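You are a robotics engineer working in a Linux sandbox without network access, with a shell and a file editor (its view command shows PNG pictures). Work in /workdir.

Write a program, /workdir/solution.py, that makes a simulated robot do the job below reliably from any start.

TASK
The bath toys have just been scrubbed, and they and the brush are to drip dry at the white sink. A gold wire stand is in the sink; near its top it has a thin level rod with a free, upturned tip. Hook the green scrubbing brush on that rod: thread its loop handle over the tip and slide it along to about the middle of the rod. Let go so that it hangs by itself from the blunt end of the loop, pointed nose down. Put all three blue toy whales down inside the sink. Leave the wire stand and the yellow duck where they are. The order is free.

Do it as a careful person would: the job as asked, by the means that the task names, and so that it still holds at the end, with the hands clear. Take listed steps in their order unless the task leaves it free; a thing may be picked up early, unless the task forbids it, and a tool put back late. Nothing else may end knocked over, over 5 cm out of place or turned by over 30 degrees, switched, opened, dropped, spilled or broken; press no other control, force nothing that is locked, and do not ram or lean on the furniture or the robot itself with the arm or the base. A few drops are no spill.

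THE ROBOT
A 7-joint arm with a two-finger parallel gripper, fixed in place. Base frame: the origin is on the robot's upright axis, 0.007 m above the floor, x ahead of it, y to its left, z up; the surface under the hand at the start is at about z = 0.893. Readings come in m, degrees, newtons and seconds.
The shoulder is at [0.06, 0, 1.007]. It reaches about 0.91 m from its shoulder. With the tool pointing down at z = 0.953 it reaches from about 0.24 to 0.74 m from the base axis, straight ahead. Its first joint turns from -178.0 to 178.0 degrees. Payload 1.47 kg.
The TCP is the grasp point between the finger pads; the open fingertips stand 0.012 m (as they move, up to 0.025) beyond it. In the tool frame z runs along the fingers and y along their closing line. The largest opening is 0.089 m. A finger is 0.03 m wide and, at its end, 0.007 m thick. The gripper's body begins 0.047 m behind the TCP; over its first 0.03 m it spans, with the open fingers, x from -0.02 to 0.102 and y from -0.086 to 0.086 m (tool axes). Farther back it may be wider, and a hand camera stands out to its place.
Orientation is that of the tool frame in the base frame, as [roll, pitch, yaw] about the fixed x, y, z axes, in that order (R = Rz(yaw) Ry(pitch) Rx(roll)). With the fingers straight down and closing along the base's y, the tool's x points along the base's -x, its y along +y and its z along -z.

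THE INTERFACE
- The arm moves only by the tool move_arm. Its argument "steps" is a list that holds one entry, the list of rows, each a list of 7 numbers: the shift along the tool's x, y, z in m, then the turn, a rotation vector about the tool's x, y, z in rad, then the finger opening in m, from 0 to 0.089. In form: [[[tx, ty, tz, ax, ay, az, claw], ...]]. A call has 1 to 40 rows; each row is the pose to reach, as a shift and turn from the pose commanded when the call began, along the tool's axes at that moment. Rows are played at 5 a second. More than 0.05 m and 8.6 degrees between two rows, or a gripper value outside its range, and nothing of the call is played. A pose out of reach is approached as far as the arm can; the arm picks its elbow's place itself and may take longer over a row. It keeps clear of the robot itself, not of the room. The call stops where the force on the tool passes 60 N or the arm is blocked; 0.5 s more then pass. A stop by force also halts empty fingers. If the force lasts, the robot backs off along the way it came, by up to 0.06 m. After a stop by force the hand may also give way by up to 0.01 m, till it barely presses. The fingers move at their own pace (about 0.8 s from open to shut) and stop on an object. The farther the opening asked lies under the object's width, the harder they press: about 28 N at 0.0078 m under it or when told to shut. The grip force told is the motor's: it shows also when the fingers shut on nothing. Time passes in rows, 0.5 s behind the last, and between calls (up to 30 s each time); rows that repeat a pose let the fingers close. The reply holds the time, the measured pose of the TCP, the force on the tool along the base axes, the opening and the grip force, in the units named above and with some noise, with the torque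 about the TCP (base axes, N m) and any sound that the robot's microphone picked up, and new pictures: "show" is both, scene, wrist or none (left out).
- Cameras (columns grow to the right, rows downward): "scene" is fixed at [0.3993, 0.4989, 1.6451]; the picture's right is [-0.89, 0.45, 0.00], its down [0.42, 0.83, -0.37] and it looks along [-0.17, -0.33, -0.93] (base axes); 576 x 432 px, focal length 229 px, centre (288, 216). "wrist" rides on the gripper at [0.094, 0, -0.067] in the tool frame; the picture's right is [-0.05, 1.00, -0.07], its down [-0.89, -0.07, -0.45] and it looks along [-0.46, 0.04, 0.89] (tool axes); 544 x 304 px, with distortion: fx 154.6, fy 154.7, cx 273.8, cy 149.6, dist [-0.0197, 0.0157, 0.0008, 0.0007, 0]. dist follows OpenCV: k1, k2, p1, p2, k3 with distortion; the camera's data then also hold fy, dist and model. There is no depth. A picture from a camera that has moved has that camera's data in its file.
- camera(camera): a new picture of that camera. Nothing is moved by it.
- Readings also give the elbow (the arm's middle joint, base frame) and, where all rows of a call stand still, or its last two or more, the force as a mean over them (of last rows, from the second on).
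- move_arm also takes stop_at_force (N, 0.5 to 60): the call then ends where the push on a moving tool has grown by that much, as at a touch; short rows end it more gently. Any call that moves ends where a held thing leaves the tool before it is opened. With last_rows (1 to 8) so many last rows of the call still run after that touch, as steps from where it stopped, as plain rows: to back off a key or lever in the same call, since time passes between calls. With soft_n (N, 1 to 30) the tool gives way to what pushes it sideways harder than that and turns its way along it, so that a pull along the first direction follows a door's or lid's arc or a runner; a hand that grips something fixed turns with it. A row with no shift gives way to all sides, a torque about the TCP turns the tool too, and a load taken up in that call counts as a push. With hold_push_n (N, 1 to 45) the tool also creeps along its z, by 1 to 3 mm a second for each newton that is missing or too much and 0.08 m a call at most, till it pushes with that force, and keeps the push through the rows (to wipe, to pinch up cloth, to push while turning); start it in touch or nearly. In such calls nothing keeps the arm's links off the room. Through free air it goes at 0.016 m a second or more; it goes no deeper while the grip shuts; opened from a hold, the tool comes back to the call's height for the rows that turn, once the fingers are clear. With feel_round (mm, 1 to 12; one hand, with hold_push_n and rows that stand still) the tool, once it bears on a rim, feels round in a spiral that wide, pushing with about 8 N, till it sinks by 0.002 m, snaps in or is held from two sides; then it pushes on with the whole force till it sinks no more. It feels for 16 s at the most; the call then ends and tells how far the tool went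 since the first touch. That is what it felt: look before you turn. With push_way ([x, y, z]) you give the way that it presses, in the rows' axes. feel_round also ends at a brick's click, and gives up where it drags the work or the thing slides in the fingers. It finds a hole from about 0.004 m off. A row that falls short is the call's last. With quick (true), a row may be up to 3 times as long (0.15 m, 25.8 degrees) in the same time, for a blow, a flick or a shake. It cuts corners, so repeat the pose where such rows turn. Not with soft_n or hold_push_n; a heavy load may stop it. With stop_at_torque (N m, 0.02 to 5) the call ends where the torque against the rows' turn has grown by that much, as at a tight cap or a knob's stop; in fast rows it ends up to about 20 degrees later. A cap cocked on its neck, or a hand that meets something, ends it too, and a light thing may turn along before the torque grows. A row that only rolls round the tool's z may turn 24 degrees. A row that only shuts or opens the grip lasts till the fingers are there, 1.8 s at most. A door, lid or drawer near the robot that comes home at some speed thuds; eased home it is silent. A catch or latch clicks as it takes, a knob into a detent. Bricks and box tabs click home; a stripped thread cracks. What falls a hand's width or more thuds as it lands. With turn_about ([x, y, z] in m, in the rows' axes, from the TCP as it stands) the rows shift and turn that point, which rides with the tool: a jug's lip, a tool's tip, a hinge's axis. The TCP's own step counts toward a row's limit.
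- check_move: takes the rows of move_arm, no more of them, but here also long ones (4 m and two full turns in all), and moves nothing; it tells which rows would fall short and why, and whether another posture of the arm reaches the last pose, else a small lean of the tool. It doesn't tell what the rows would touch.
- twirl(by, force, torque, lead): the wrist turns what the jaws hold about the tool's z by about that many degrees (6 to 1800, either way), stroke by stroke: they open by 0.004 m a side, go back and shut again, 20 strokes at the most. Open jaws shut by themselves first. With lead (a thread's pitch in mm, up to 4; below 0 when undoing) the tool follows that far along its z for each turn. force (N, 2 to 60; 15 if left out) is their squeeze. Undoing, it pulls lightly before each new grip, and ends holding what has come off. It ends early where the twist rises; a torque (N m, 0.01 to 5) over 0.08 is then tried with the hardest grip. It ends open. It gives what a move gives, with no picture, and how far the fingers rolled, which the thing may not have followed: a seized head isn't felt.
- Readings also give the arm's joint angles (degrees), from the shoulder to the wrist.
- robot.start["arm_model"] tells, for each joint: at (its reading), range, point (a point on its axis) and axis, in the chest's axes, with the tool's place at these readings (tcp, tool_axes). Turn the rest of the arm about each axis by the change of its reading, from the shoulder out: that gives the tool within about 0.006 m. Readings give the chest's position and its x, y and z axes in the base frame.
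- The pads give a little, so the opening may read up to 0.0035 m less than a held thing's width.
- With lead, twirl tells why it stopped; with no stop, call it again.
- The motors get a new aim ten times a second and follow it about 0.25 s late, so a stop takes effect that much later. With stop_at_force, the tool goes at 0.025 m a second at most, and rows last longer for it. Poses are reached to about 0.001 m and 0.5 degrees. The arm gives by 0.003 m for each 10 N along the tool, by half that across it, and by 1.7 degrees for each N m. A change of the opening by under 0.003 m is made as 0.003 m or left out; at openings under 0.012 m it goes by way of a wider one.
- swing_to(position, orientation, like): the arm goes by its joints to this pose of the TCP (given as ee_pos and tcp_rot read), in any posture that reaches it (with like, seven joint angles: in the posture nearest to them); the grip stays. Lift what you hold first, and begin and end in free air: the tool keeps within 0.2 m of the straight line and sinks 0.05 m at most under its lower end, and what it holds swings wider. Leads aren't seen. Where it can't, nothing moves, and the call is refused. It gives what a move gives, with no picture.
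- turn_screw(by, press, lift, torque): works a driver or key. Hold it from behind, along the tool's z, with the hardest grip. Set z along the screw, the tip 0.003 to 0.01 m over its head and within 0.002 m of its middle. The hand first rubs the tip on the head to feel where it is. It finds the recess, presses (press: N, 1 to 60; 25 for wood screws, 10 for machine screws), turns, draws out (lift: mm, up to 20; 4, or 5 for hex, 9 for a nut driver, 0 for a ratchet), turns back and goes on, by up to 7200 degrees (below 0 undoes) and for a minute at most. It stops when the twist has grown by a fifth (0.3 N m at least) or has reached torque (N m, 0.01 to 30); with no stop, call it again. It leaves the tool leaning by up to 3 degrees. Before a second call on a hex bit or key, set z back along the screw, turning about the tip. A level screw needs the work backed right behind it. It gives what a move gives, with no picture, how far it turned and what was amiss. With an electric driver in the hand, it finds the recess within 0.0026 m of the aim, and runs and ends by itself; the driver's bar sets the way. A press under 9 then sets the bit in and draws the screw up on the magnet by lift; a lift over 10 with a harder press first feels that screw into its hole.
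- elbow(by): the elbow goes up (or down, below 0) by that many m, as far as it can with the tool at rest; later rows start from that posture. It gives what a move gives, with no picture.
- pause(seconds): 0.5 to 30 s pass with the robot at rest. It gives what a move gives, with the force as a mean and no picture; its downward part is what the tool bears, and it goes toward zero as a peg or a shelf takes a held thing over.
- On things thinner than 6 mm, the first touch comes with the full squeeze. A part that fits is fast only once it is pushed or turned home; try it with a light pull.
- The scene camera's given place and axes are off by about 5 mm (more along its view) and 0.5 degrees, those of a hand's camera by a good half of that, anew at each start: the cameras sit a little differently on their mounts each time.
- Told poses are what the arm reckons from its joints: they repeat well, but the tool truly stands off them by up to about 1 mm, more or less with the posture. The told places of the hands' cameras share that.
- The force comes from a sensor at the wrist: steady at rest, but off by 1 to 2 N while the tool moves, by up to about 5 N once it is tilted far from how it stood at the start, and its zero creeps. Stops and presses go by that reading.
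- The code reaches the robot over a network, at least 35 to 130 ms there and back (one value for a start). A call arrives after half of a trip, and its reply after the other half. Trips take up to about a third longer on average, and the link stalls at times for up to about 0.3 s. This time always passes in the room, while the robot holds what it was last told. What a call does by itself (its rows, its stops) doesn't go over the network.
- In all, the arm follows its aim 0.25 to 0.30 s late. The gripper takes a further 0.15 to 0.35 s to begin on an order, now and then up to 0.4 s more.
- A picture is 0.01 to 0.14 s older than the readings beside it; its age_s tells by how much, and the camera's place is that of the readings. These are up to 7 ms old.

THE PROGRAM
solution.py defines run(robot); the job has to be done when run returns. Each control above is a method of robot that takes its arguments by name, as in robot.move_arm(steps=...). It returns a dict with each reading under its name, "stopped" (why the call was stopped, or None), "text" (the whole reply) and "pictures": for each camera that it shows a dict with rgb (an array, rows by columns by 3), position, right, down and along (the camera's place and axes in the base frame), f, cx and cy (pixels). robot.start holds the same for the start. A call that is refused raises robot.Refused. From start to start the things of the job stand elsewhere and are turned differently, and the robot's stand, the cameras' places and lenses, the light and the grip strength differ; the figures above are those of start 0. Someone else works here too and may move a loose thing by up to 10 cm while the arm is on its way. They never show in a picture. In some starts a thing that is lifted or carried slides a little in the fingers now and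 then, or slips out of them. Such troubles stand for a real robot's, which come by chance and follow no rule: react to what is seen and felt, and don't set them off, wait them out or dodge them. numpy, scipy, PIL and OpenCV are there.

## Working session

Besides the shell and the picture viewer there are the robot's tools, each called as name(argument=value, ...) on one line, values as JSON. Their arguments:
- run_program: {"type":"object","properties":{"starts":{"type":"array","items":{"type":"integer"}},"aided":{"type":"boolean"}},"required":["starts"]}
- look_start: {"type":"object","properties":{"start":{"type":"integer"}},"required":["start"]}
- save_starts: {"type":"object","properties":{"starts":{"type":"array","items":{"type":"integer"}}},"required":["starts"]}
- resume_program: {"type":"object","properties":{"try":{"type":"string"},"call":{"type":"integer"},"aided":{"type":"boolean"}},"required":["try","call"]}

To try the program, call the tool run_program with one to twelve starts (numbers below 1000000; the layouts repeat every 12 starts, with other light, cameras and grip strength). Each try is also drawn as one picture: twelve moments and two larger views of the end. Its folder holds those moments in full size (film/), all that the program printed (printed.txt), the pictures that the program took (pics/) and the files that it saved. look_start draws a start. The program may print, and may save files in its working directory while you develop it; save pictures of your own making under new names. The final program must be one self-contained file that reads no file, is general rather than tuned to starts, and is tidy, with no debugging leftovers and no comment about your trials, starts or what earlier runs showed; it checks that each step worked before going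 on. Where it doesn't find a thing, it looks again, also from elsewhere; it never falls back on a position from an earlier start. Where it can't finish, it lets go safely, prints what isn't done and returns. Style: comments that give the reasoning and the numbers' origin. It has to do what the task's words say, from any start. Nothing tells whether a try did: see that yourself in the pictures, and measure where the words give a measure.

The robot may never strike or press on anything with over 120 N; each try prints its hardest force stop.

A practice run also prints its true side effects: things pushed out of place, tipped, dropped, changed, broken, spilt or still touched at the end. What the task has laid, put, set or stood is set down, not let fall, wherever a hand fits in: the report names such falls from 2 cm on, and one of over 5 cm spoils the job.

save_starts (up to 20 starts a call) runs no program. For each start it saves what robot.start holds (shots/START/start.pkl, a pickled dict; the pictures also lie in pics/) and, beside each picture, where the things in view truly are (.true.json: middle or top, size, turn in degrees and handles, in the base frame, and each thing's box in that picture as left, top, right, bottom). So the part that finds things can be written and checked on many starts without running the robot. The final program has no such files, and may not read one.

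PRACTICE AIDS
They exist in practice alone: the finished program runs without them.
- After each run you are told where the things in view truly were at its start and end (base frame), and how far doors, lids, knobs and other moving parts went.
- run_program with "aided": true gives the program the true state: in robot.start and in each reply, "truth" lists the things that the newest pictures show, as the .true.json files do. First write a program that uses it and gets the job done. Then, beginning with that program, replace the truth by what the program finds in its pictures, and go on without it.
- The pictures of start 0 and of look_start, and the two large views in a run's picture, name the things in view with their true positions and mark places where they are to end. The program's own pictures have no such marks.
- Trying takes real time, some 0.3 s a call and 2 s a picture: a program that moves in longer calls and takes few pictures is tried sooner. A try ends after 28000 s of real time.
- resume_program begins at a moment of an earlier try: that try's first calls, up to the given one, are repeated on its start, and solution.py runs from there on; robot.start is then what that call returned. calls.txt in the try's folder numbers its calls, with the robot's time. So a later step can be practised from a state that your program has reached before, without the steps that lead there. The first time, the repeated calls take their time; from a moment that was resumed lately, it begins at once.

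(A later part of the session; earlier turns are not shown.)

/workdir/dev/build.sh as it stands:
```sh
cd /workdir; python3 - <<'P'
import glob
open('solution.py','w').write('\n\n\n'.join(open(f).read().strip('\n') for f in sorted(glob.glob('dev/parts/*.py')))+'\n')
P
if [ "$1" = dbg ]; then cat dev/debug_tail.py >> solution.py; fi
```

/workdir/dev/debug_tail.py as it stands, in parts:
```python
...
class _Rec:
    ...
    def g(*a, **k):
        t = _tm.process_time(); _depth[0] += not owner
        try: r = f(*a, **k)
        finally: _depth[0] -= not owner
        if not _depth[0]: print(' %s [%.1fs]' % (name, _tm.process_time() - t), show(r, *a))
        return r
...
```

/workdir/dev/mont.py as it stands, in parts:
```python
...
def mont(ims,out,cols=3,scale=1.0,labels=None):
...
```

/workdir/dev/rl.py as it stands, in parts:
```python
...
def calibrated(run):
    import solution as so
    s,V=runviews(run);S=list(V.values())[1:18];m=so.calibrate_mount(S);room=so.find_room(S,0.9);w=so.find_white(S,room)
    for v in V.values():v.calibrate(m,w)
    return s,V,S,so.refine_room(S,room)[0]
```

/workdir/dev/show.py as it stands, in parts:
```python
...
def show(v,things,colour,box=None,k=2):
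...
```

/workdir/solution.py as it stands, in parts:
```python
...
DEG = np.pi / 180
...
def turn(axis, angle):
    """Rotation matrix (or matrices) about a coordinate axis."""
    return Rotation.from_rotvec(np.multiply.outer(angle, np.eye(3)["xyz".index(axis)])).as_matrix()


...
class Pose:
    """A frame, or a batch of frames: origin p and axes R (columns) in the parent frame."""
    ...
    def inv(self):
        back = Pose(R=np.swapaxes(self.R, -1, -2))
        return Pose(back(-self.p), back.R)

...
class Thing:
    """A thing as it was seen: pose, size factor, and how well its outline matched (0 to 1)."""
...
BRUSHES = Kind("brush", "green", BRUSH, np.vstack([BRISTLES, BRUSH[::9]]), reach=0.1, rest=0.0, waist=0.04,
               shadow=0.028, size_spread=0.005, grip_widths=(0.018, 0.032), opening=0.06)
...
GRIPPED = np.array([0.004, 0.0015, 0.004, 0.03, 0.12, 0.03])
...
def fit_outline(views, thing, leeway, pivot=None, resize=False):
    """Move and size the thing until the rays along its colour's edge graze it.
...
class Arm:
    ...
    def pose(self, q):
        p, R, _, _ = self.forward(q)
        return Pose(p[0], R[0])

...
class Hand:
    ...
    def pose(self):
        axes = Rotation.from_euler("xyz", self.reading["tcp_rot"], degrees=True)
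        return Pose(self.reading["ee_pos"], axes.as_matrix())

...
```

```bash
cd /workdir && cat dev/debug_tail.py dev/smoke.py dev/rl.py dev/ed.py dev/tr.py dev/pics.py dev/show.py; ls runs; ls dev; du -sh runs; df -h . | tail -1
```

```text
# ======== DEV ONLY
import pickle as _pk, time as _tm, traceback as _tb
np.set_printoptions(precision=3, suppress=True, linewidth=220)
def _strip(r): return {**r, 'pictures': {c: {k: v for k, v in p.items() if k != 'rgb'} for c, p in r.get('pictures', {}).items()}}
class _Rec:
    def __init__(s, robot): s.r = robot; s.start = robot.start; s.Refused = robot.Refused; s.log = []
    def __getattr__(s, name):
        def call(**kw):
            try: r = getattr(s.r, name)(**kw)
            except s.Refused as e:
                s.log.append((name, kw, str(e))); print('   REFUSED', name, e); raise
            s.log.append((name, kw, _strip(r)))
            if name != 'camera':
                x = ''
                if name == 'swing_to': x = 'dq %s' % np.round(np.array(r['joint angles']) - kw['like']).astype(int)
                print('   #%d t%.0f %s p%s q%s F%s w%.4f %s %s' % (len(s.log), r['t'], name[:5], np.array(r['ee_pos']), np.round(r['joint angles']).astype(int), r['force'], r['gripper_width'], x, (r['stopped'] or '')[:90]))
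            return r
        return call
def _fmt(t, room=None):
    P = t.pose if room is None else room.inv @ t.pose
    return '%s %s rpy%s s%.2f m%.2f' % (t.kind.name, P.p, Rotation.from_matrix(P.R).as_euler('xyz', degrees=True).round().astype(int), t.scale, t.match)
def _wrap(name, show, owner=None):
    f = getattr(owner, name) if owner else globals()[name]
    def g(*a, **k):
        t = _tm.process_time(); _depth[0] += not owner
        try: r = f(*a, **k)
        finally: _depth[0] -= not owner
        if not _depth[0]: print(' %s [%.1fs]' % (name, _tm.process_time() - t), show(r, *a))
        return r
    setattr(owner, name, g) if owner else globals().__setitem__(name, g)
_depth = [0]
def _gaps(P, q, w):
    c, r = P.arm.bulk(q, P.arm.hand(w)); g = (P.distance(c) - r).min(0) * 1000; n = len(LINKS)
    return 'arm %d(#%d) hand %d fing %d' % (g[:n].min(), g[:n].argmin(), g[n:][r[n:] > .012].min(), g[n:][r[n:] < .012].min())
_wrap('fit_outline', lambda r, v, t, *_: _fmt(r) + ' d%s a%s' % ((t.pose.inv(r.pose.p) * 1000).round(1), Rotation.from_matrix(t.pose.R.T @ r.pose.R).as_rotvec(degrees=True).round(1)))
_wrap('find_things', lambda r, *a: '\n     '.join([''] + [_fmt(t) for t in r]))
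_wrap('find_hanging', lambda r, v, st: _fmt(r, st))
for _n in ('refine_room', 'refine_stand'): _wrap(_n, lambda r, *a: '%s yaw %.1f share %.2f' % (r[0].p, heading(r[0]) / DEG, r[1]))
for _n in ('plan_whale_grip', 'plan_brush_grip', 'plan_hanging', 'plan_setting_down'):
    _wrap(_n, lambda r, P, *a: 'cost %.2f room%s z%s %s' % (r.cost, P.room.inv(r.way[0].p), P.room.R.T @ r.way[0].R[:, 2], _gaps(P, r.postures, 0.06)))
_wrap('route', lambda r, *a: '%d risk %.2f' % (len(r[0]), r[1]), Planner)
_run = run
def run(robot):
    import contextlib, io
    rec = _Rec(robot); out = io.StringIO()
    try:
        with contextlib.redirect_stdout(out): _run(rec)
    except Exception: print('CRASH', _tb.format_exc()[-400:], file=out)
    finally:
        print('\n'.join(l for l in out.getvalue().split('\n') if not l.startswith(' ')))
        open('log.txt', 'w').write(out.getvalue())
        _pk.dump((_strip(robot.start), rec.log), open('calls.pkl', 'wb'))
# replay a run's calls as long as they agree, then go on with ideal kinematics and stubbed close-up vision
import sys,os;sys.path[:0]=['/workdir/dev','/workdir'];os.chdir('/tmp')
import solution as so,numpy as np;from rl import *
class R:
    replay=True
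    class Refused(Exception):pass
    def __init__(s,run): s.start,s.L=runlog(run);s.n=0;s.r=dict(s.start);s.arm=so.Arm(s.start,so.Pose());s.live=False
    def rec(s,name,kw):
        if not s.live and s.n<len(s.L) and s.L[s.n][0]==name:
            k=s.L[s.n][1];same=name=='camera' or (np.allclose(k['position'],kw['position'],atol=0.04) if name=='swing_to' else np.allclose(k['steps'][0][-1],kw['steps'][0][-1],atol=0.02))
            if same:
                s.n+=1;r=s.L[s.n-1][2]
                if isinstance(r,str):raise s.Refused(r)
                s.r.update(r)
                if name=='camera':s.pic=r['pictures']
                return r
        if not s.live:
            print('LIVE from',s.n);s.live=True
            so.fit_outline=lambda v,t,*a,**k:so.Thing(t.kind,t.pose,t.scale,.9);so.refine_stand=lambda v,st,*a:(st,.9);so.Job.take_stock=lambda *a:None
    def at(s,q,**k):
        t=s.arm.pose(q);s.r.update({'ee_pos':t.p,'tcp_rot':so.Rotation.from_matrix(t.R).as_euler('xyz',degrees=True),'joint angles':np.degrees(q),'stopped':None,**k});return dict(s.r)
    def camera(s,**kw): return s.rec('camera',kw) or {**s.r,'pictures':s.pic}
    def pause(s,**kw): return s.rec('pause',kw) or dict(s.r)
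    def swing_to(s,**kw): return s.rec('swing_to',kw) or s.at(np.radians(kw['like']))
    def move_arm(s,**kw):
        r=s.rec('move_arm',kw)
        if r:return r
        rows=np.array(kw['steps'][0]);d=np.diff(np.vstack([np.zeros(7),rows]),axis=0)
        assert len(rows)<=40 and np.linalg.norm(d[:,:3],axis=1).max()<.05 and np.linalg.norm(d[:,3:6],axis=1).max()<.15 and 0<=rows[:,6].min() and rows[:,6].max()<=.089
        q=np.radians(s.r['joint angles']);t=s.arm.pose(q)
        for row in rows: g=t@so.Pose().nudged(row[:3],row[3:6]);q=s.arm.solve(g.p,g.R,q)[0][0]
        return s.at(q,gripper_width=rows[-1,6] or 0.03,stopped='the force on the tool changed' if 0<np.linalg.norm(d[0,:3])<.0016 and len(rows)>5 else None)
so.run(R(sys.argv[1]))
import pickle,glob,cv2
def runlog(run):
    s,L=pickle.load(open(f'/workdir/runs/{run}/calls.pkl','rb'));F=iter(sorted(glob.glob(f'/workdir/runs/{run}/pics/*_wrist.png'))[1:])
    for name,kw,r in L:
        if not isinstance(r,str) and 'wrist' in r['pictures']: r['pictures']['wrist']['rgb']=cv2.imread(next(F))[:,:,::-1].copy()
    return s,L
def runviews(run,first=0,last=9999,mount=None,white=None):
    """{call number: View}"""
    import solution as so,numpy as np
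    s,L=runlog(run);V={};rd=dict(s)
    for n,(name,kw,r) in enumerate(L,1):
        if isinstance(r,str):continue
        rd.update(r)
        if name=='camera' and first<=n<=last:
            V[n]=so.View(r['pictures']['wrist'],so.Pose(rd['ee_pos'],so.Rotation.from_euler('xyz',rd['tcp_rot'],degrees=True).as_matrix()),rd['gripper_width'],mount or so.Pose(),np.ones(3,np.float32) if white is None else white);V[n].truth=r.get('truth',[]);V[n].width=rd['gripper_width']
    return s,V
def trueroom(s):
    import solution as so
    k=[t for t in s['truth'] if t['name']=='utility sink'][0]
    return so.Pose((*k['centre'][:2],k['foot_top_z'][1]+0.04),so.turn('z',(k['yaw']+90)*so.DEG))
def calibrated(run):
    import solution as so
    s,V=runviews(run);S=list(V.values())[1:18];m=so.calibrate_mount(S);room=so.find_room(S,0.9);w=so.find_white(S,room)
    for v in V.values():v.calibrate(m,w)
    return s,V,S,so.refine_room(S,room)[0]
def sub(p,*pairs):
    p='/workdir/dev/parts/'+p;s=open(p).read()
    for a,b in zip(pairs[::2],pairs[1::2]):
        assert s.count(a)==1,(p,a,s.count(a));s=s.replace(a,b)
    open(p,'w').write(s)
def between(p,a,b,new):
    p='/workdir/dev/parts/'+p;s=open(p).read();i=s.index(a);j=s.index(b,i) if b else len(s)
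    open(p,'w').write(s[:i]+new+s[j:])
# tr.py RUN [name..]: truth changes per call
import sys,pickle,numpy as np
s,L=pickle.load(open(f'runs/{sys.argv[1]}/calls.pkl','rb'));last={}
for n,(name,kw,r) in enumerate(L,1):
    if isinstance(r,str):continue
    for key in sys.argv[2:]:
        T=[(t.get('centre',t.get('top')),t['yaw'],t.get('tilt')) for t in r.get('truth',[]) if key in t['name']]
        new=[t for t in T if t not in last.setdefault(key,[])]
        if new: print(n,name,r.get('t'),key,new);last[key]+=new
# pics.py RUN cols scale n n n: wrist pictures of those calls
import sys,pickle;sys.path[:0]=['dev']
from mont import mont
from rl import runlog
s,L=runlog(sys.argv[1]);N=list(map(int,sys.argv[4:]))
mont([L[n-1][2]['pictures']['wrist']['rgb'][:,:,::-1] for n in N],'v/m.png',int(sys.argv[2]),float(sys.argv[3]),N)
from solution import *
def show(v,things,colour,box=None,k=2):
    x0,y0,w,h=box or (0,0,*v.size)
    im=cv2.resize(v.rgb[y0:y0+h,x0:x0+w,::-1],None,fx=k,fy=k,interpolation=cv2.INTER_CUBIC)
    up=lambda m:cv2.resize(m[y0:y0+h,x0:x0+w],None,fx=k,fy=k,interpolation=0)
    def edge(M,c): im[M!=cv2.erode(M,np.ones((3,3)))]=c
    edge(up(v.valid),(128,128,128));edge(up(v.mask(colour)),(0,255,255))
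    g=np.stack(np.meshgrid(x0+(np.arange(w*k)+.5)/k-.5,y0+(np.arange(h*k)+.5)/k-.5),-1)
    for t,c in zip(things,[(255,0,255),(0,0,255),(255,255,0)]*3):
        M=np.concatenate([nearest_balls(v.pose.p[None],v.rays(r),t.balls)[0]<0 for r in g]).reshape(g.shape[:2]).astype(np.uint8);edge(M,c)
    return im
003_start6
004_start19
005_start0
005_start1
005_start10
005_start11
005_start2
005_start3
005_start4
005_start5
005_start6
005_start7
005_start8
005_start9
006_start6
007_start6
008_start0
009_start6
010_start0
010_start1
010_start2
010_start3
010_start4
010_start6
011_start1
011_start6
base.py
build.sh
cam.py
data.py
debug_tail.py
ed.py
kin.py
mont.py
parts
pics.py
rl.py
show.py
smoke.py
t_arm.py
t_carve.py
t_col.py
t_hull.py
t_plan.py
t_room.py
t_sink.py
t_stand.py
t_stand2.py
t_stand3.py
t_stereo.py
t_things.py
t_turn.py
t_turn2.py
tr.py
461M	runs
/dev/vda        252G  2.0G   80G   3% /
```

```bash
cd /workdir && sed -n 18,125p runs/011_start6/log.txt | cut -c1-200
```

```text
   #33 t35 swing p[ 0.53  -0.307  1.257] q[-24  -3  -9  85   0  66   0] F[-0.1, 0.1, 0.2] w0.0889 dq [ 9  0 -9  0  0  0  0] 
   #35 t36 swing p[ 0.535 -0.459  1.257] q[-43  13  -1  69   1  59   0] F[-0.2, 0.1, 0.1] w0.0889 dq [ 1  0 -1  0  1  0  0] 
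 refine_room [0.2s] [ 0.683 -0.32   0.9  ] yaw 0.5 share 0.66
 refine_stand [0.1s] [ 0.538 -0.178  1.091] yaw 13.6 share 0.83
 find_hanging [0.2s] brush [ 0.074 -0.045 -0.061] rpy[ 1 59 90] s1.00 m0.00
 find_things [0.1s] 
 find_things [0.7s] 
     whale [0.603 0.135 0.921] rpy[  0   0 -89] s1.05 m0.89
     whale [0.598 0.215 0.921] rpy[  0   0 -35] s1.09 m0.88
     whale [0.56  0.329 0.922] rpy[  0   0 -26] s1.01 m0.86
     whale [0.725 0.269 0.92 ] rpy[ 0  0 96] s1.10 m0.58
     whale [0.723 0.153 0.92 ] rpy[  0   0 113] s1.01 m0.58
     whale [0.793 0.299 0.92 ] rpy[  0   0 164] s1.07 m0.58
     whale [0.799 0.145 0.92 ] rpy[   0    0 -163] s1.09 m0.56
 find_things [0.4s] 
     brush [0.427 0.064 0.901] rpy[  0   0 -75] s1.00 m0.91
     brush [0.586 0.656 0.9  ] rpy[  0   0 -90] s1.00 m0.56
 plan_brush_grip [1.0s] cost 0.04 room[-0.252  0.384  0.089] z[ 0.102 -0.38  -0.919] arm 203(#20) hand 95 fing 65
   #37 t47 move_ p[ 0.535 -0.46   1.257] q[-43  13  -1  69   1  59   0] F[-0.2, 0.3, 0.1] w0.0601  
 route [0.1s] 2 risk 0.00
   #38 t49 swing p[ 0.61  -0.041  1.181] q[ -3   2   3  86 -11  74 -38] F[-0.2, 0.3, 0.1] w0.0601 dq [-5  0  6  0  0  0  1] 
   #39 t50 swing p[0.424 0.072 1.063] q[ 33 -20  -6 123 -25  83 -74] F[0.1, 0.1, -0.4] w0.0601 dq [1 0 0 0 0 0 0] 
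 fit_outline [0.0s] brush [0.422 0.053 0.902] rpy[  0   0 -76] s1.00 m0.83 d[ 8.9 -7.2  0.5] a[-0.  -0.1 -1.1]
   #41 t52 move_ p[0.42  0.061 1.064] q[ 32 -21  -6 124 -25  83 -73] F[0.4, -0.3, -0.1] w0.0601  
 fit_outline [0.0s] brush [0.423 0.052 0.902] rpy[  0   0 -77] s1.00 m0.81 d[1.6 1.  0. ] a[ 0. -0. -1.]
   #43 t54 move_ p[0.422 0.053 1.02 ] q[ 31 -21  -7 130 -26  76 -71] F[0.1, 0.3, 0.0] w0.0601  
 fit_outline [0.0s] brush [0.427 0.054 0.903] rpy[  0   0 -74] s1.00 m0.92 d[-1.   4.1  1.2] a[-0.   0.   2.9]
   #45 t56 move_ p[0.428 0.052 0.991] q[ 31 -19  -8 134 -28  71 -72] F[0.3, 0.4, 0.1] w0.0601  
 fit_outline [0.0s] brush [0.427 0.056 0.904] rpy[  0   0 -73] s1.00 m0.91 d[-2.5  0.3  1.2] a[ 0.1 -0.1  1.1]
   #47 t58 move_ p[0.428 0.053 0.991] q[ 31 -19  -8 134 -28  71 -72] F[-0.2, 0.1, 0.0] w0.0257  
   #48 t59 move_ p[0.424 0.062 1.065] q[ 31 -21  -6 124 -25  82 -75] F[0.0, 0.5, -1.4] w0.0257  
 plan_hanging [0.2s] cost 0.03 room[-0.275  0.157  0.177] z[ 0.178 -0.776 -0.605] arm 34(#2) hand 52 fing 21
 route [0.2s] 3 risk 0.01
   #49 t63 swing p[ 0.44  -0.121  1.247] q[ -3 -24   7 106 -39  87  37] F[0.1, 0.0, -0.9] w0.0257 dq [-1  0  1  0  0  0  0] 
   #50 t64 swing p[ 0.419 -0.212  1.195] q[-19 -32   8 127 -47  66  78] F[0.0, 0.3, -1.0] w0.0257 dq [-1  0  0  0  0 -1  0] 
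   #51 t65 swing p[ 0.406 -0.165  1.077] q[-18 -35  14 145 -49  60  94] F[-0.1, 0.1, -1.3] w0.0257 dq [-1  0  1  0  0 -1  0] 
 fit_outline [0.0s] brush [ 0.427 -0.248  1.07 ] rpy[ -3  83 101] s1.00 m0.86 d[-11.8  -0.4   2.8] a[-0.5  7.  -0.1]
 refine_stand [0.0s] [ 0.538 -0.179  1.089] yaw 13.7 share 0.93
   #53 t66 move_ p[ 0.407 -0.165  1.077] q[-18 -35  14 145 -49  60  93] F[0.0, 0.0, -1.1] w0.0257  
 fit_outline [0.0s] brush [ 0.428 -0.248  1.07 ] rpy[ -2  83 103] s1.00 m0.86 d[-12.1  -0.6   2.9] a[-0.6  7.4  0. ]
 refine_stand [0.0s] [ 0.538 -0.179  1.089] yaw 13.7 share 0.95
   #55 t70 move_ p[ 0.47  -0.15   1.078] q[-20 -22  19 133 -51  62  98] F[0.0, -0.2, -1.1] w0.0257  
 fit_outline [0.0s] brush [ 0.488 -0.234  1.078] rpy[-6 86 96] s1.00 m0.81 d[-18.7   2.1   5.1] a[ 1.6 10.1 -0.8]
 refine_stand [0.0s] [ 0.539 -0.179  1.087] yaw 13.7 share 0.90
   #57 t73 move_ p[ 0.528 -0.136  1.077] q[-20  -9  23 122 -54  67 102] F[0.2, 0.2, -1.0] w0.0257  
 fit_outline [0.0s] brush [ 0.55  -0.219  1.071] rpy[ -1  84 104] s1.00 m0.84 d[-12.9  -1.7   3.1] a[-1.4  8.2 -0.1]
 refine_stand [0.0s] [ 0.534 -0.178  1.095] yaw 15.2 share 0.37
   #59 t75 move_ p[ 0.526 -0.128  1.056] q[-20  -8  23 124 -55  66 106] F[0.3, 0.0, -1.1] w0.0257  
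   #60 t78 move_ p[ 0.526 -0.129  1.041] q[-20  -8  23 126 -56  64 107] F[-0.1, -0.5, 0.9] w0.0257  stopped in row 12: the force on the tool changed by as much as was asked; the commanded po
   #61 t81 move_ p[ 0.526 -0.129  1.04 ] q[-20  -8  23 126 -57  64 108] F[-0.2, -0.2, -0.1] w0.0601  
   #62 t83 move_ p[ 0.511 -0.063  1.092] q[-15 -11  28 120 -49  76 104] F[-0.1, -0.2, 0.0] w0.0601  
 fit_outline [0.0s] brush [ 0.548 -0.209  1.023] rpy[ -1  67 103] s1.00 m0.92 d[-1.2 -1.6  4. ] a[-0.2 -9.2 -0.5]
 plan_whale_grip [0.5s] cost 0.00 room[-0.076  0.456  0.032] z[-0.018 -0.067 -0.998] arm 159(#20) hand 21 fing 9
   #64 t85 move_ p[ 0.51  -0.064  1.092] q[-15 -12  28 120 -49  76 104] F[-0.1, -0.1, -0.2] w0.0760  
 route [0.0s] 1 risk 0.00
   #65 t90 swing p[0.604 0.138 1.007] q[ 12  18   5  86  -5  77 -75] F[0.0, -0.2, 0.1] w0.0760 dq [-2  0  2  0 -1  0  1] 
 fit_outline [0.0s] whale [0.6   0.131 0.922] rpy[  0   0 -89] s1.05 m0.91 d[ 3.1 -2.8  0.9] a[ 0.  -0.  -0.3]
   #67 t91 move_ p[0.601 0.133 1.008] q[ 11  18   5  87  -5  77 -76] F[0.0, 0.0, 0.2] w0.0760  
 fit_outline [0.0s] whale [0.6   0.133 0.923] rpy[  0   0 -87] s1.05 m0.92 d[-1.7 -0.4  1.5] a[ 0.  -0.   2.2]
   #69 t93 move_ p[0.6   0.135 0.964] q[ 11  18   5  94  -5  70 -77] F[0.0, 0.1, 0.0] w0.0760  
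 fit_outline [0.0s] whale [0.6   0.133 0.925] rpy[  0   0 -84] s1.05 m0.88 d[ 0.5 -0.1  1.6] a[-0.  -0.1  2.2]
   #71 t95 move_ p[0.599 0.134 0.937] q[ 11  19   5  97  -6  66 -79] F[0.0, 0.1, 0.0] w0.0760  
 fit_outline [0.0s] whale [0.6   0.132 0.926] rpy[  0   0 -85] s1.05 m0.89 d[0.2 0.1 1. ] a[-0. -0. -1.]
   #73 t97 move_ p[0.6   0.134 0.937] q[ 11  19   5  97  -6  66 -79] F[0.3, -0.2, 0.0] w0.0476  
   #74 t98 move_ p[0.599 0.136 1.011] q[ 11  17   6  88  -6  77 -80] F[0.1, 0.4, -0.5] w0.0476  
 plan_setting_down [1.6s] cost 0.06 room[-0.113 -0.102 -0.319] z[-0.08  -0.012 -0.997] arm 20(#12) hand 47 fing 8
 route [0.4s] 3 risk 0.00
   #75 t103 swing p[ 0.44  -0.229  1.298] q[-14  -3 -16  67  -1 102 -42] F[0.1, 0.0, 0.1] w0.0476 dq [ 16   0 -15   0  -1   0   1] 
   #76 t104 swing p[ 0.487 -0.419  1.045] q[-39  29  -6  64  -1  89 -44] F[0.0, -0.4, -0.9] w0.0476 dq [1 0 0 0 0 0 0] 
   #77 t106 swing p[ 0.518 -0.43   0.983] q[-38  36  -5  64  -1  83 -43] F[0.1, 0.0, -0.3] w0.0476 dq [0 0 0 0 0 0 0] 
   #78 t110 move_ p[ 0.567 -0.422  0.611] q[-37  73  -4  61   0  49 -38] F[0.3, 0.1, -0.3] w0.0456  
   #79 t112 move_ p[ 0.571 -0.422  0.593] q[-36  78  -4  55   0  51 -38] F[0.2, -0.3, -0.3] w0.0456  
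   #80 t114 move_ p[ 0.572 -0.423  0.588] q[-37  79  -4  54   0  51 -38] F[0.2, 0.2, 0.4] w0.0456  stopped in row 6: the force on the tool changed by as much as was asked; the commanded pos
   #81 t115 move_ p[ 0.572 -0.423  0.588] q[-37  79  -4  54   0  51 -38] F[0.2, 0.1, 0.5] w0.0620  
   #82 t117 move_ p[ 0.559 -0.424  0.659] q[-37  65  -4  68   0  51 -39] F[0.2, 0.1, 0.1] w0.0620  
 fit_outline [0.0s] whale [ 0.577 -0.429  0.584] rpy[ -1  10 176] s1.05 m0.91 d[-6.4  6.1  7.1] a[-2.4 11.  -2.8]
   #84 t121 move_ p[ 0.518 -0.428  0.982] q[-38  35  -5  65  -1  82 -43] F[0.1, 0.0, 0.1] w0.0620  
 plan_whale_grip [0.9s] cost 0.00 room[-0.08   0.535  0.032] z[ 0.047  0.012 -0.999] arm 159(#20) hand 35 fing 9
   #85 t124 move_ p[ 0.518 -0.428  0.981] q[-38  35  -5  65  -1  82 -43] F[0.1, 0.2, -0.1] w0.0760  
 route [0.2s] 3 risk 0.00
   #86 t126 swing p[ 0.444 -0.346  1.167] q[-36  16  -6  64  -2 103 -41] F[0.0, 0.0, 0.0] w0.0760 dq [0 0 0 0 0 0 0] 
   #87 t127 swing p[ 0.504 -0.251  1.389] q[-27   1  -2  57  -1  87 -20] F[0.1, -0.2, 0.2] w0.0760 dq [-1  0  2  0  0  0  0] 
   #88 t129 swing p[0.596 0.215 1.006] q[21 18  2 88 -1 71 56] F[-0.5, -0.3, -0.1] w0.0760 dq [-2  0  3  0 -1  0  0] 
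 fit_outline [0.0s] whale [0.593 0.217 0.923] rpy[  0   0 -34] s1.09 m0.94 d[-5.4 -1.7  1.8] a[0.  0.  0.6]
   #90 t130 move_ p[0.592 0.215 1.01 ] q[21 17  2 89 -1 72 56] F[0.1, -0.3, 0.0] w0.0760  
 fit_outline [0.0s] whale [0.594 0.216 0.924] rpy[  0   0 -34] s1.09 m0.91 d[1.4 0.2 0.9] a[ 0.  -0.1 -0.6]
   #92 t132 move_ p[0.592 0.216 0.965] q[21 18  2 95 -1 64 57] F[-0.1, -0.1, 0.5] w0.0760  
 fit_outline [0.0s] whale [0.594 0.216 0.927] rpy[  0   0 -35] s1.09 m0.91 d[ 0.6 -0.2  2.7] a[ 0.  0. -0.]
   #94 t134 move_ p[0.594 0.216 0.938] q[21 20  2 97 -1 60 57] F[-0.1, -0.1, 0.4] w0.0760  
 fit_outline [0.0s] whale [0.596 0.214 0.929] rpy[  0   0 -35] s1.09 m0.90 d[ 2.9 -0.5  2.7] a[-0.   0.  -0.6]
   #96 t136 move_ p[0.594 0.216 0.939] q[21 20  2 97 -1 61 57] F[-0.3, -0.1, 2.6] w0.0491  
   #97 t138 move_ p[0.593 0.215 1.012] q[21 17  2 88 -1 72 56] F[0.0, 0.0, 0.0] w0.0491  
 plan_setting_down [3.4s] cost 0.17 room[-0.105 -0.026 -0.319] z[-0.093  0.204 -0.975] arm 22(#12) hand 14 fing 6
 route [0.1s] 2 risk 0.00
   #98 t143 swing p[ 0.584 -0.317  1.293] q[-38  13   8  59  -2  76  16] F[-0.3, 0.0, 0.2] w0.0491 dq [ 2  0 -2 -1  0  0  0] 
   #99 t145 swing p[ 0.504 -0.366  0.981] q[-52  33  16  69  -3  90  16] F[-0.5, -0.5, 0.6] w0.0491 dq [ 1 -1 -2  0  1  0 -1] 
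   #100 t148 move_ p[ 0.571 -0.349  0.612] q[-43  72  11  64  -6  57  19] F[0.2, 0.1, 0.4] w0.0491  
   #101 t150 move_ p[ 0.578 -0.346  0.592] q[-42  76  11  58  -6  58  20] F[-0.2, -0.2, -0.1] w0.0491  
   #102 t151 move_ p[ 0.577 -0.346  0.592] q[-42  76  11  58  -6  58  20] F[0.2, -0.3, 0.1] w0.0491  stopped in row 3: the force on the tool changed by as much as was asked; the commanded pos
   #103 t153 move_ p[ 0.577 -0.346  0.592] q[-42  76  11  58  -6  58  20] F[-0.2, -0.1, 0.0] w0.0655  
   #104 t154 move_ p[ 0.563 -0.351  0.66 ] q[-44  64  11  70  -5  58  18] F[0.1, 0.3, 0.4] w0.0655  
 fit_outline [0.0s] whale [ 0.593 -0.367  0.612] rpy[-52 -30 -78] s1.09 m0.48 d[20.1  0.4 37.1] a[-51.3 -30.1 -42.4]
   #106 t158 move_ p[ 0.503 -0.368  0.98 ] q[-51  33  13  69  -1  91  15] F[-0.3, -0.2, -0.1] w0.0655  
Looking again: the whale is not seen where it was set down.
 route [0.0s] 1 risk 0.00
   #107 t162 swing p[ 0.396 -0.485  1.188] q[-53  34  -6  33   4 108 167] F[-0.3, 0.2, 0.2] w0.0655 dq [ 2 -1 -6  2  4 -1 -1] 
   #108 t164 move_ p[ 0.396 -0.485  1.187] q[-53  34  -6  34   4 107 167] F[-0.1, -0.1, -0.3] w0.0885  
   #109 t164 swing p[ 0.396 -0.485  1.187] q[-53  34  -6  34   4 107 167] F[0.1, 0.1, 0.1] w0.0885 dq [ 2 -1 -6  3  4 -1 -1] 
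```

```bash
cd /workdir && sh dev/build.sh && cat > /tmp/a.py <<'E'
import sys;sys.path[:0]=['/workdir','/workdir/dev']
from solution import *
from rl import *;from show import show;from mont import mont
np.set_printoptions(precision=3,suppress=True)
s,V,S,room=calibrated('011_start6')
ims=[]
def tb(v):
    t=[t for t in v.truth if 'brush' in t['name']][0];return t
t=tb(V[46]);print(t)
lying=Pose((*t['centre'][:2],t['foot_top_z'][0]),turn('z',t['yaw']*DEG))
held=V[46].tool.inv@lying; held.p[1]=0
for n in (46,52,56,58):
    v=V[n];g=Thing(BRUSHES,v.tool@held);f=fit_outline([v],g,GRIPPED,v.tool@Pose((0,0,0.013)))
    print(n,f.match,g.pose.inv(f.pose((-0.03,0,0.05)))-(-0.03,0,0.05),Rotation.from_matrix(g.pose.R.T@f.pose.R).as_rotvec(degrees=True),tb(v))
    ims.append(show(v,[g,f],'green',k=2))
mont(ims,'v/m.png',2,0.85,[46,52,56,58])
E
python3 /tmp/a.py
```

```text
{'name': 'scrubbing brush', 'centre': [0.426, 0.064, 0.951], 'size': [0.163, 0.063, 0.084], 'yaw': -75.0, 'tilt': 0, 'foot_top_z': [0.909, 0.993], 'handles': [[0.424, 0.073, 0.984]]}
46 0.927797833935018 [-0.002 -0.    -0.001] [-1.632  0.988 -0.413] {'name': 'scrubbing brush', 'centre': [0.426, 0.064, 0.951], 'size': [0.163, 0.063, 0.084], 'yaw': -75.0, 'tilt': 0, 'foot_top_z': [0.909, 0.993], 'handles': [[0.424, 0.073, 0.984]]}
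52 0.9606299212598425 [-0.002 -0.     0.   ] [-0.299  3.811  0.337] {'name': 'scrubbing brush', 'centre': [0.416, -0.205, 1.079], 'size': [0.163, 0.063, 0.084], 'yaw': 104.0, 'tilt': 76, 'foot_top_z': [0.989, 1.168], 'handles': [[0.409, -0.176, 1.096]]}
56 0.9707112970711297 [-0.005 -0.    -0.   ] [-0.172  4.292  0.237] {'name': 'scrubbing brush', 'centre': [0.479, -0.191, 1.08], 'size': [0.163, 0.063, 0.084], 'yaw': 104.0, 'tilt': 76, 'foot_top_z': [0.991, 1.169], 'handles': [[0.472, -0.162, 1.097]]}
58 0.9681274900398407 [-0.002 -0.001  0.001] [-0.799  4.923  0.124] {'name': 'scrubbing brush', 'centre': [0.538, -0.177, 1.079], 'size': [0.163, 0.063, 0.084], 'yaw': 105.0, 'tilt': 76, 'foot_top_z': [0.99, 1.169], 'handles': [[0.531, -0.147, 1.096]]}
```

View /workdir/v/m.png

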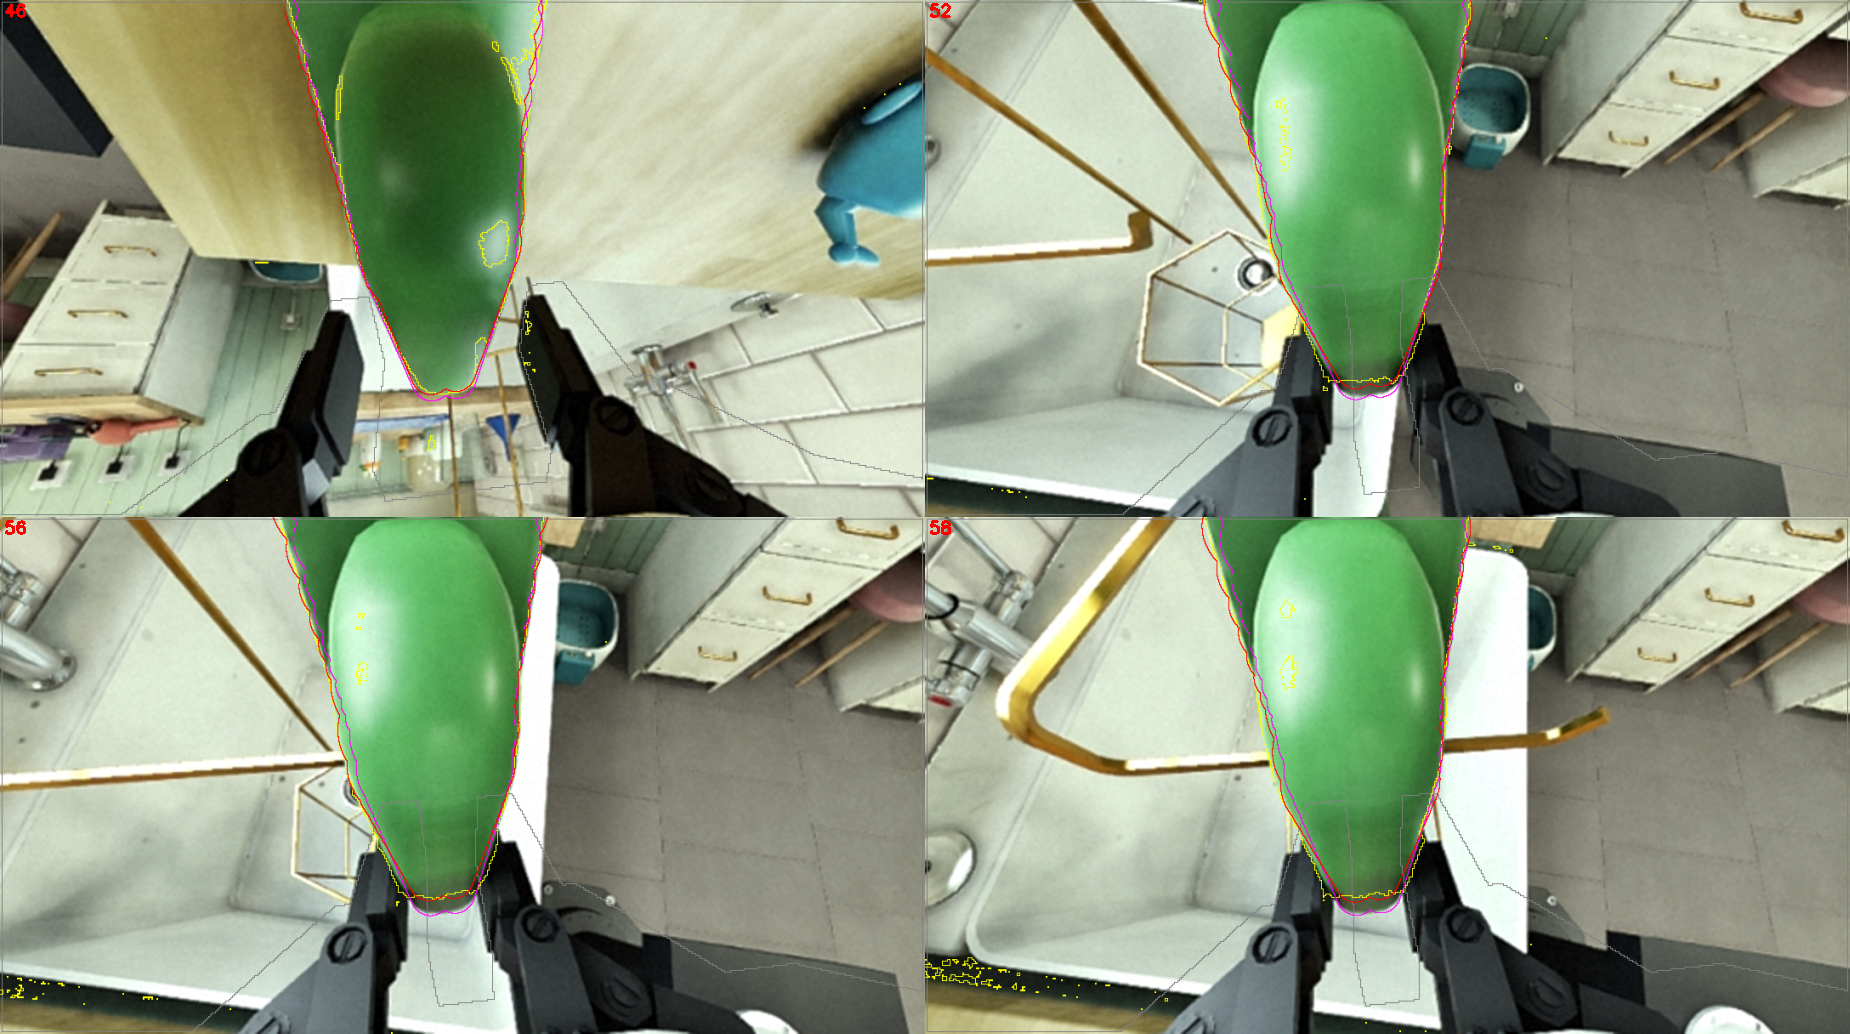

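```bash
cd /workdir && cat > /tmp/a.py <<'E'
import sys;sys.path[:0]=['/workdir','/workdir/dev']
from solution import *
from rl import *;from show import show;from mont import mont
np.set_printoptions(precision=3,suppress=True)
ims=[];N=[]
for run in ('011_start6','011_start1'):
  s,V,S,room=calibrated(run)
  for n,v in V.items():
    if v.tool.p[2]<0.8: ims.append(show(v,[],'blue',k=1));N.append(n);print(v.white)
mont(ims,'v/m.png',3,1,N)
E
python3 /tmp/a.py
```

```text
[0.979 1.044 0.979]
[0.979 1.044 0.979]
[0.979 1.044 0.979]
[1.064 1.009 0.928]
[1.064 1.009 0.928]
[1.064 1.009 0.928]
```

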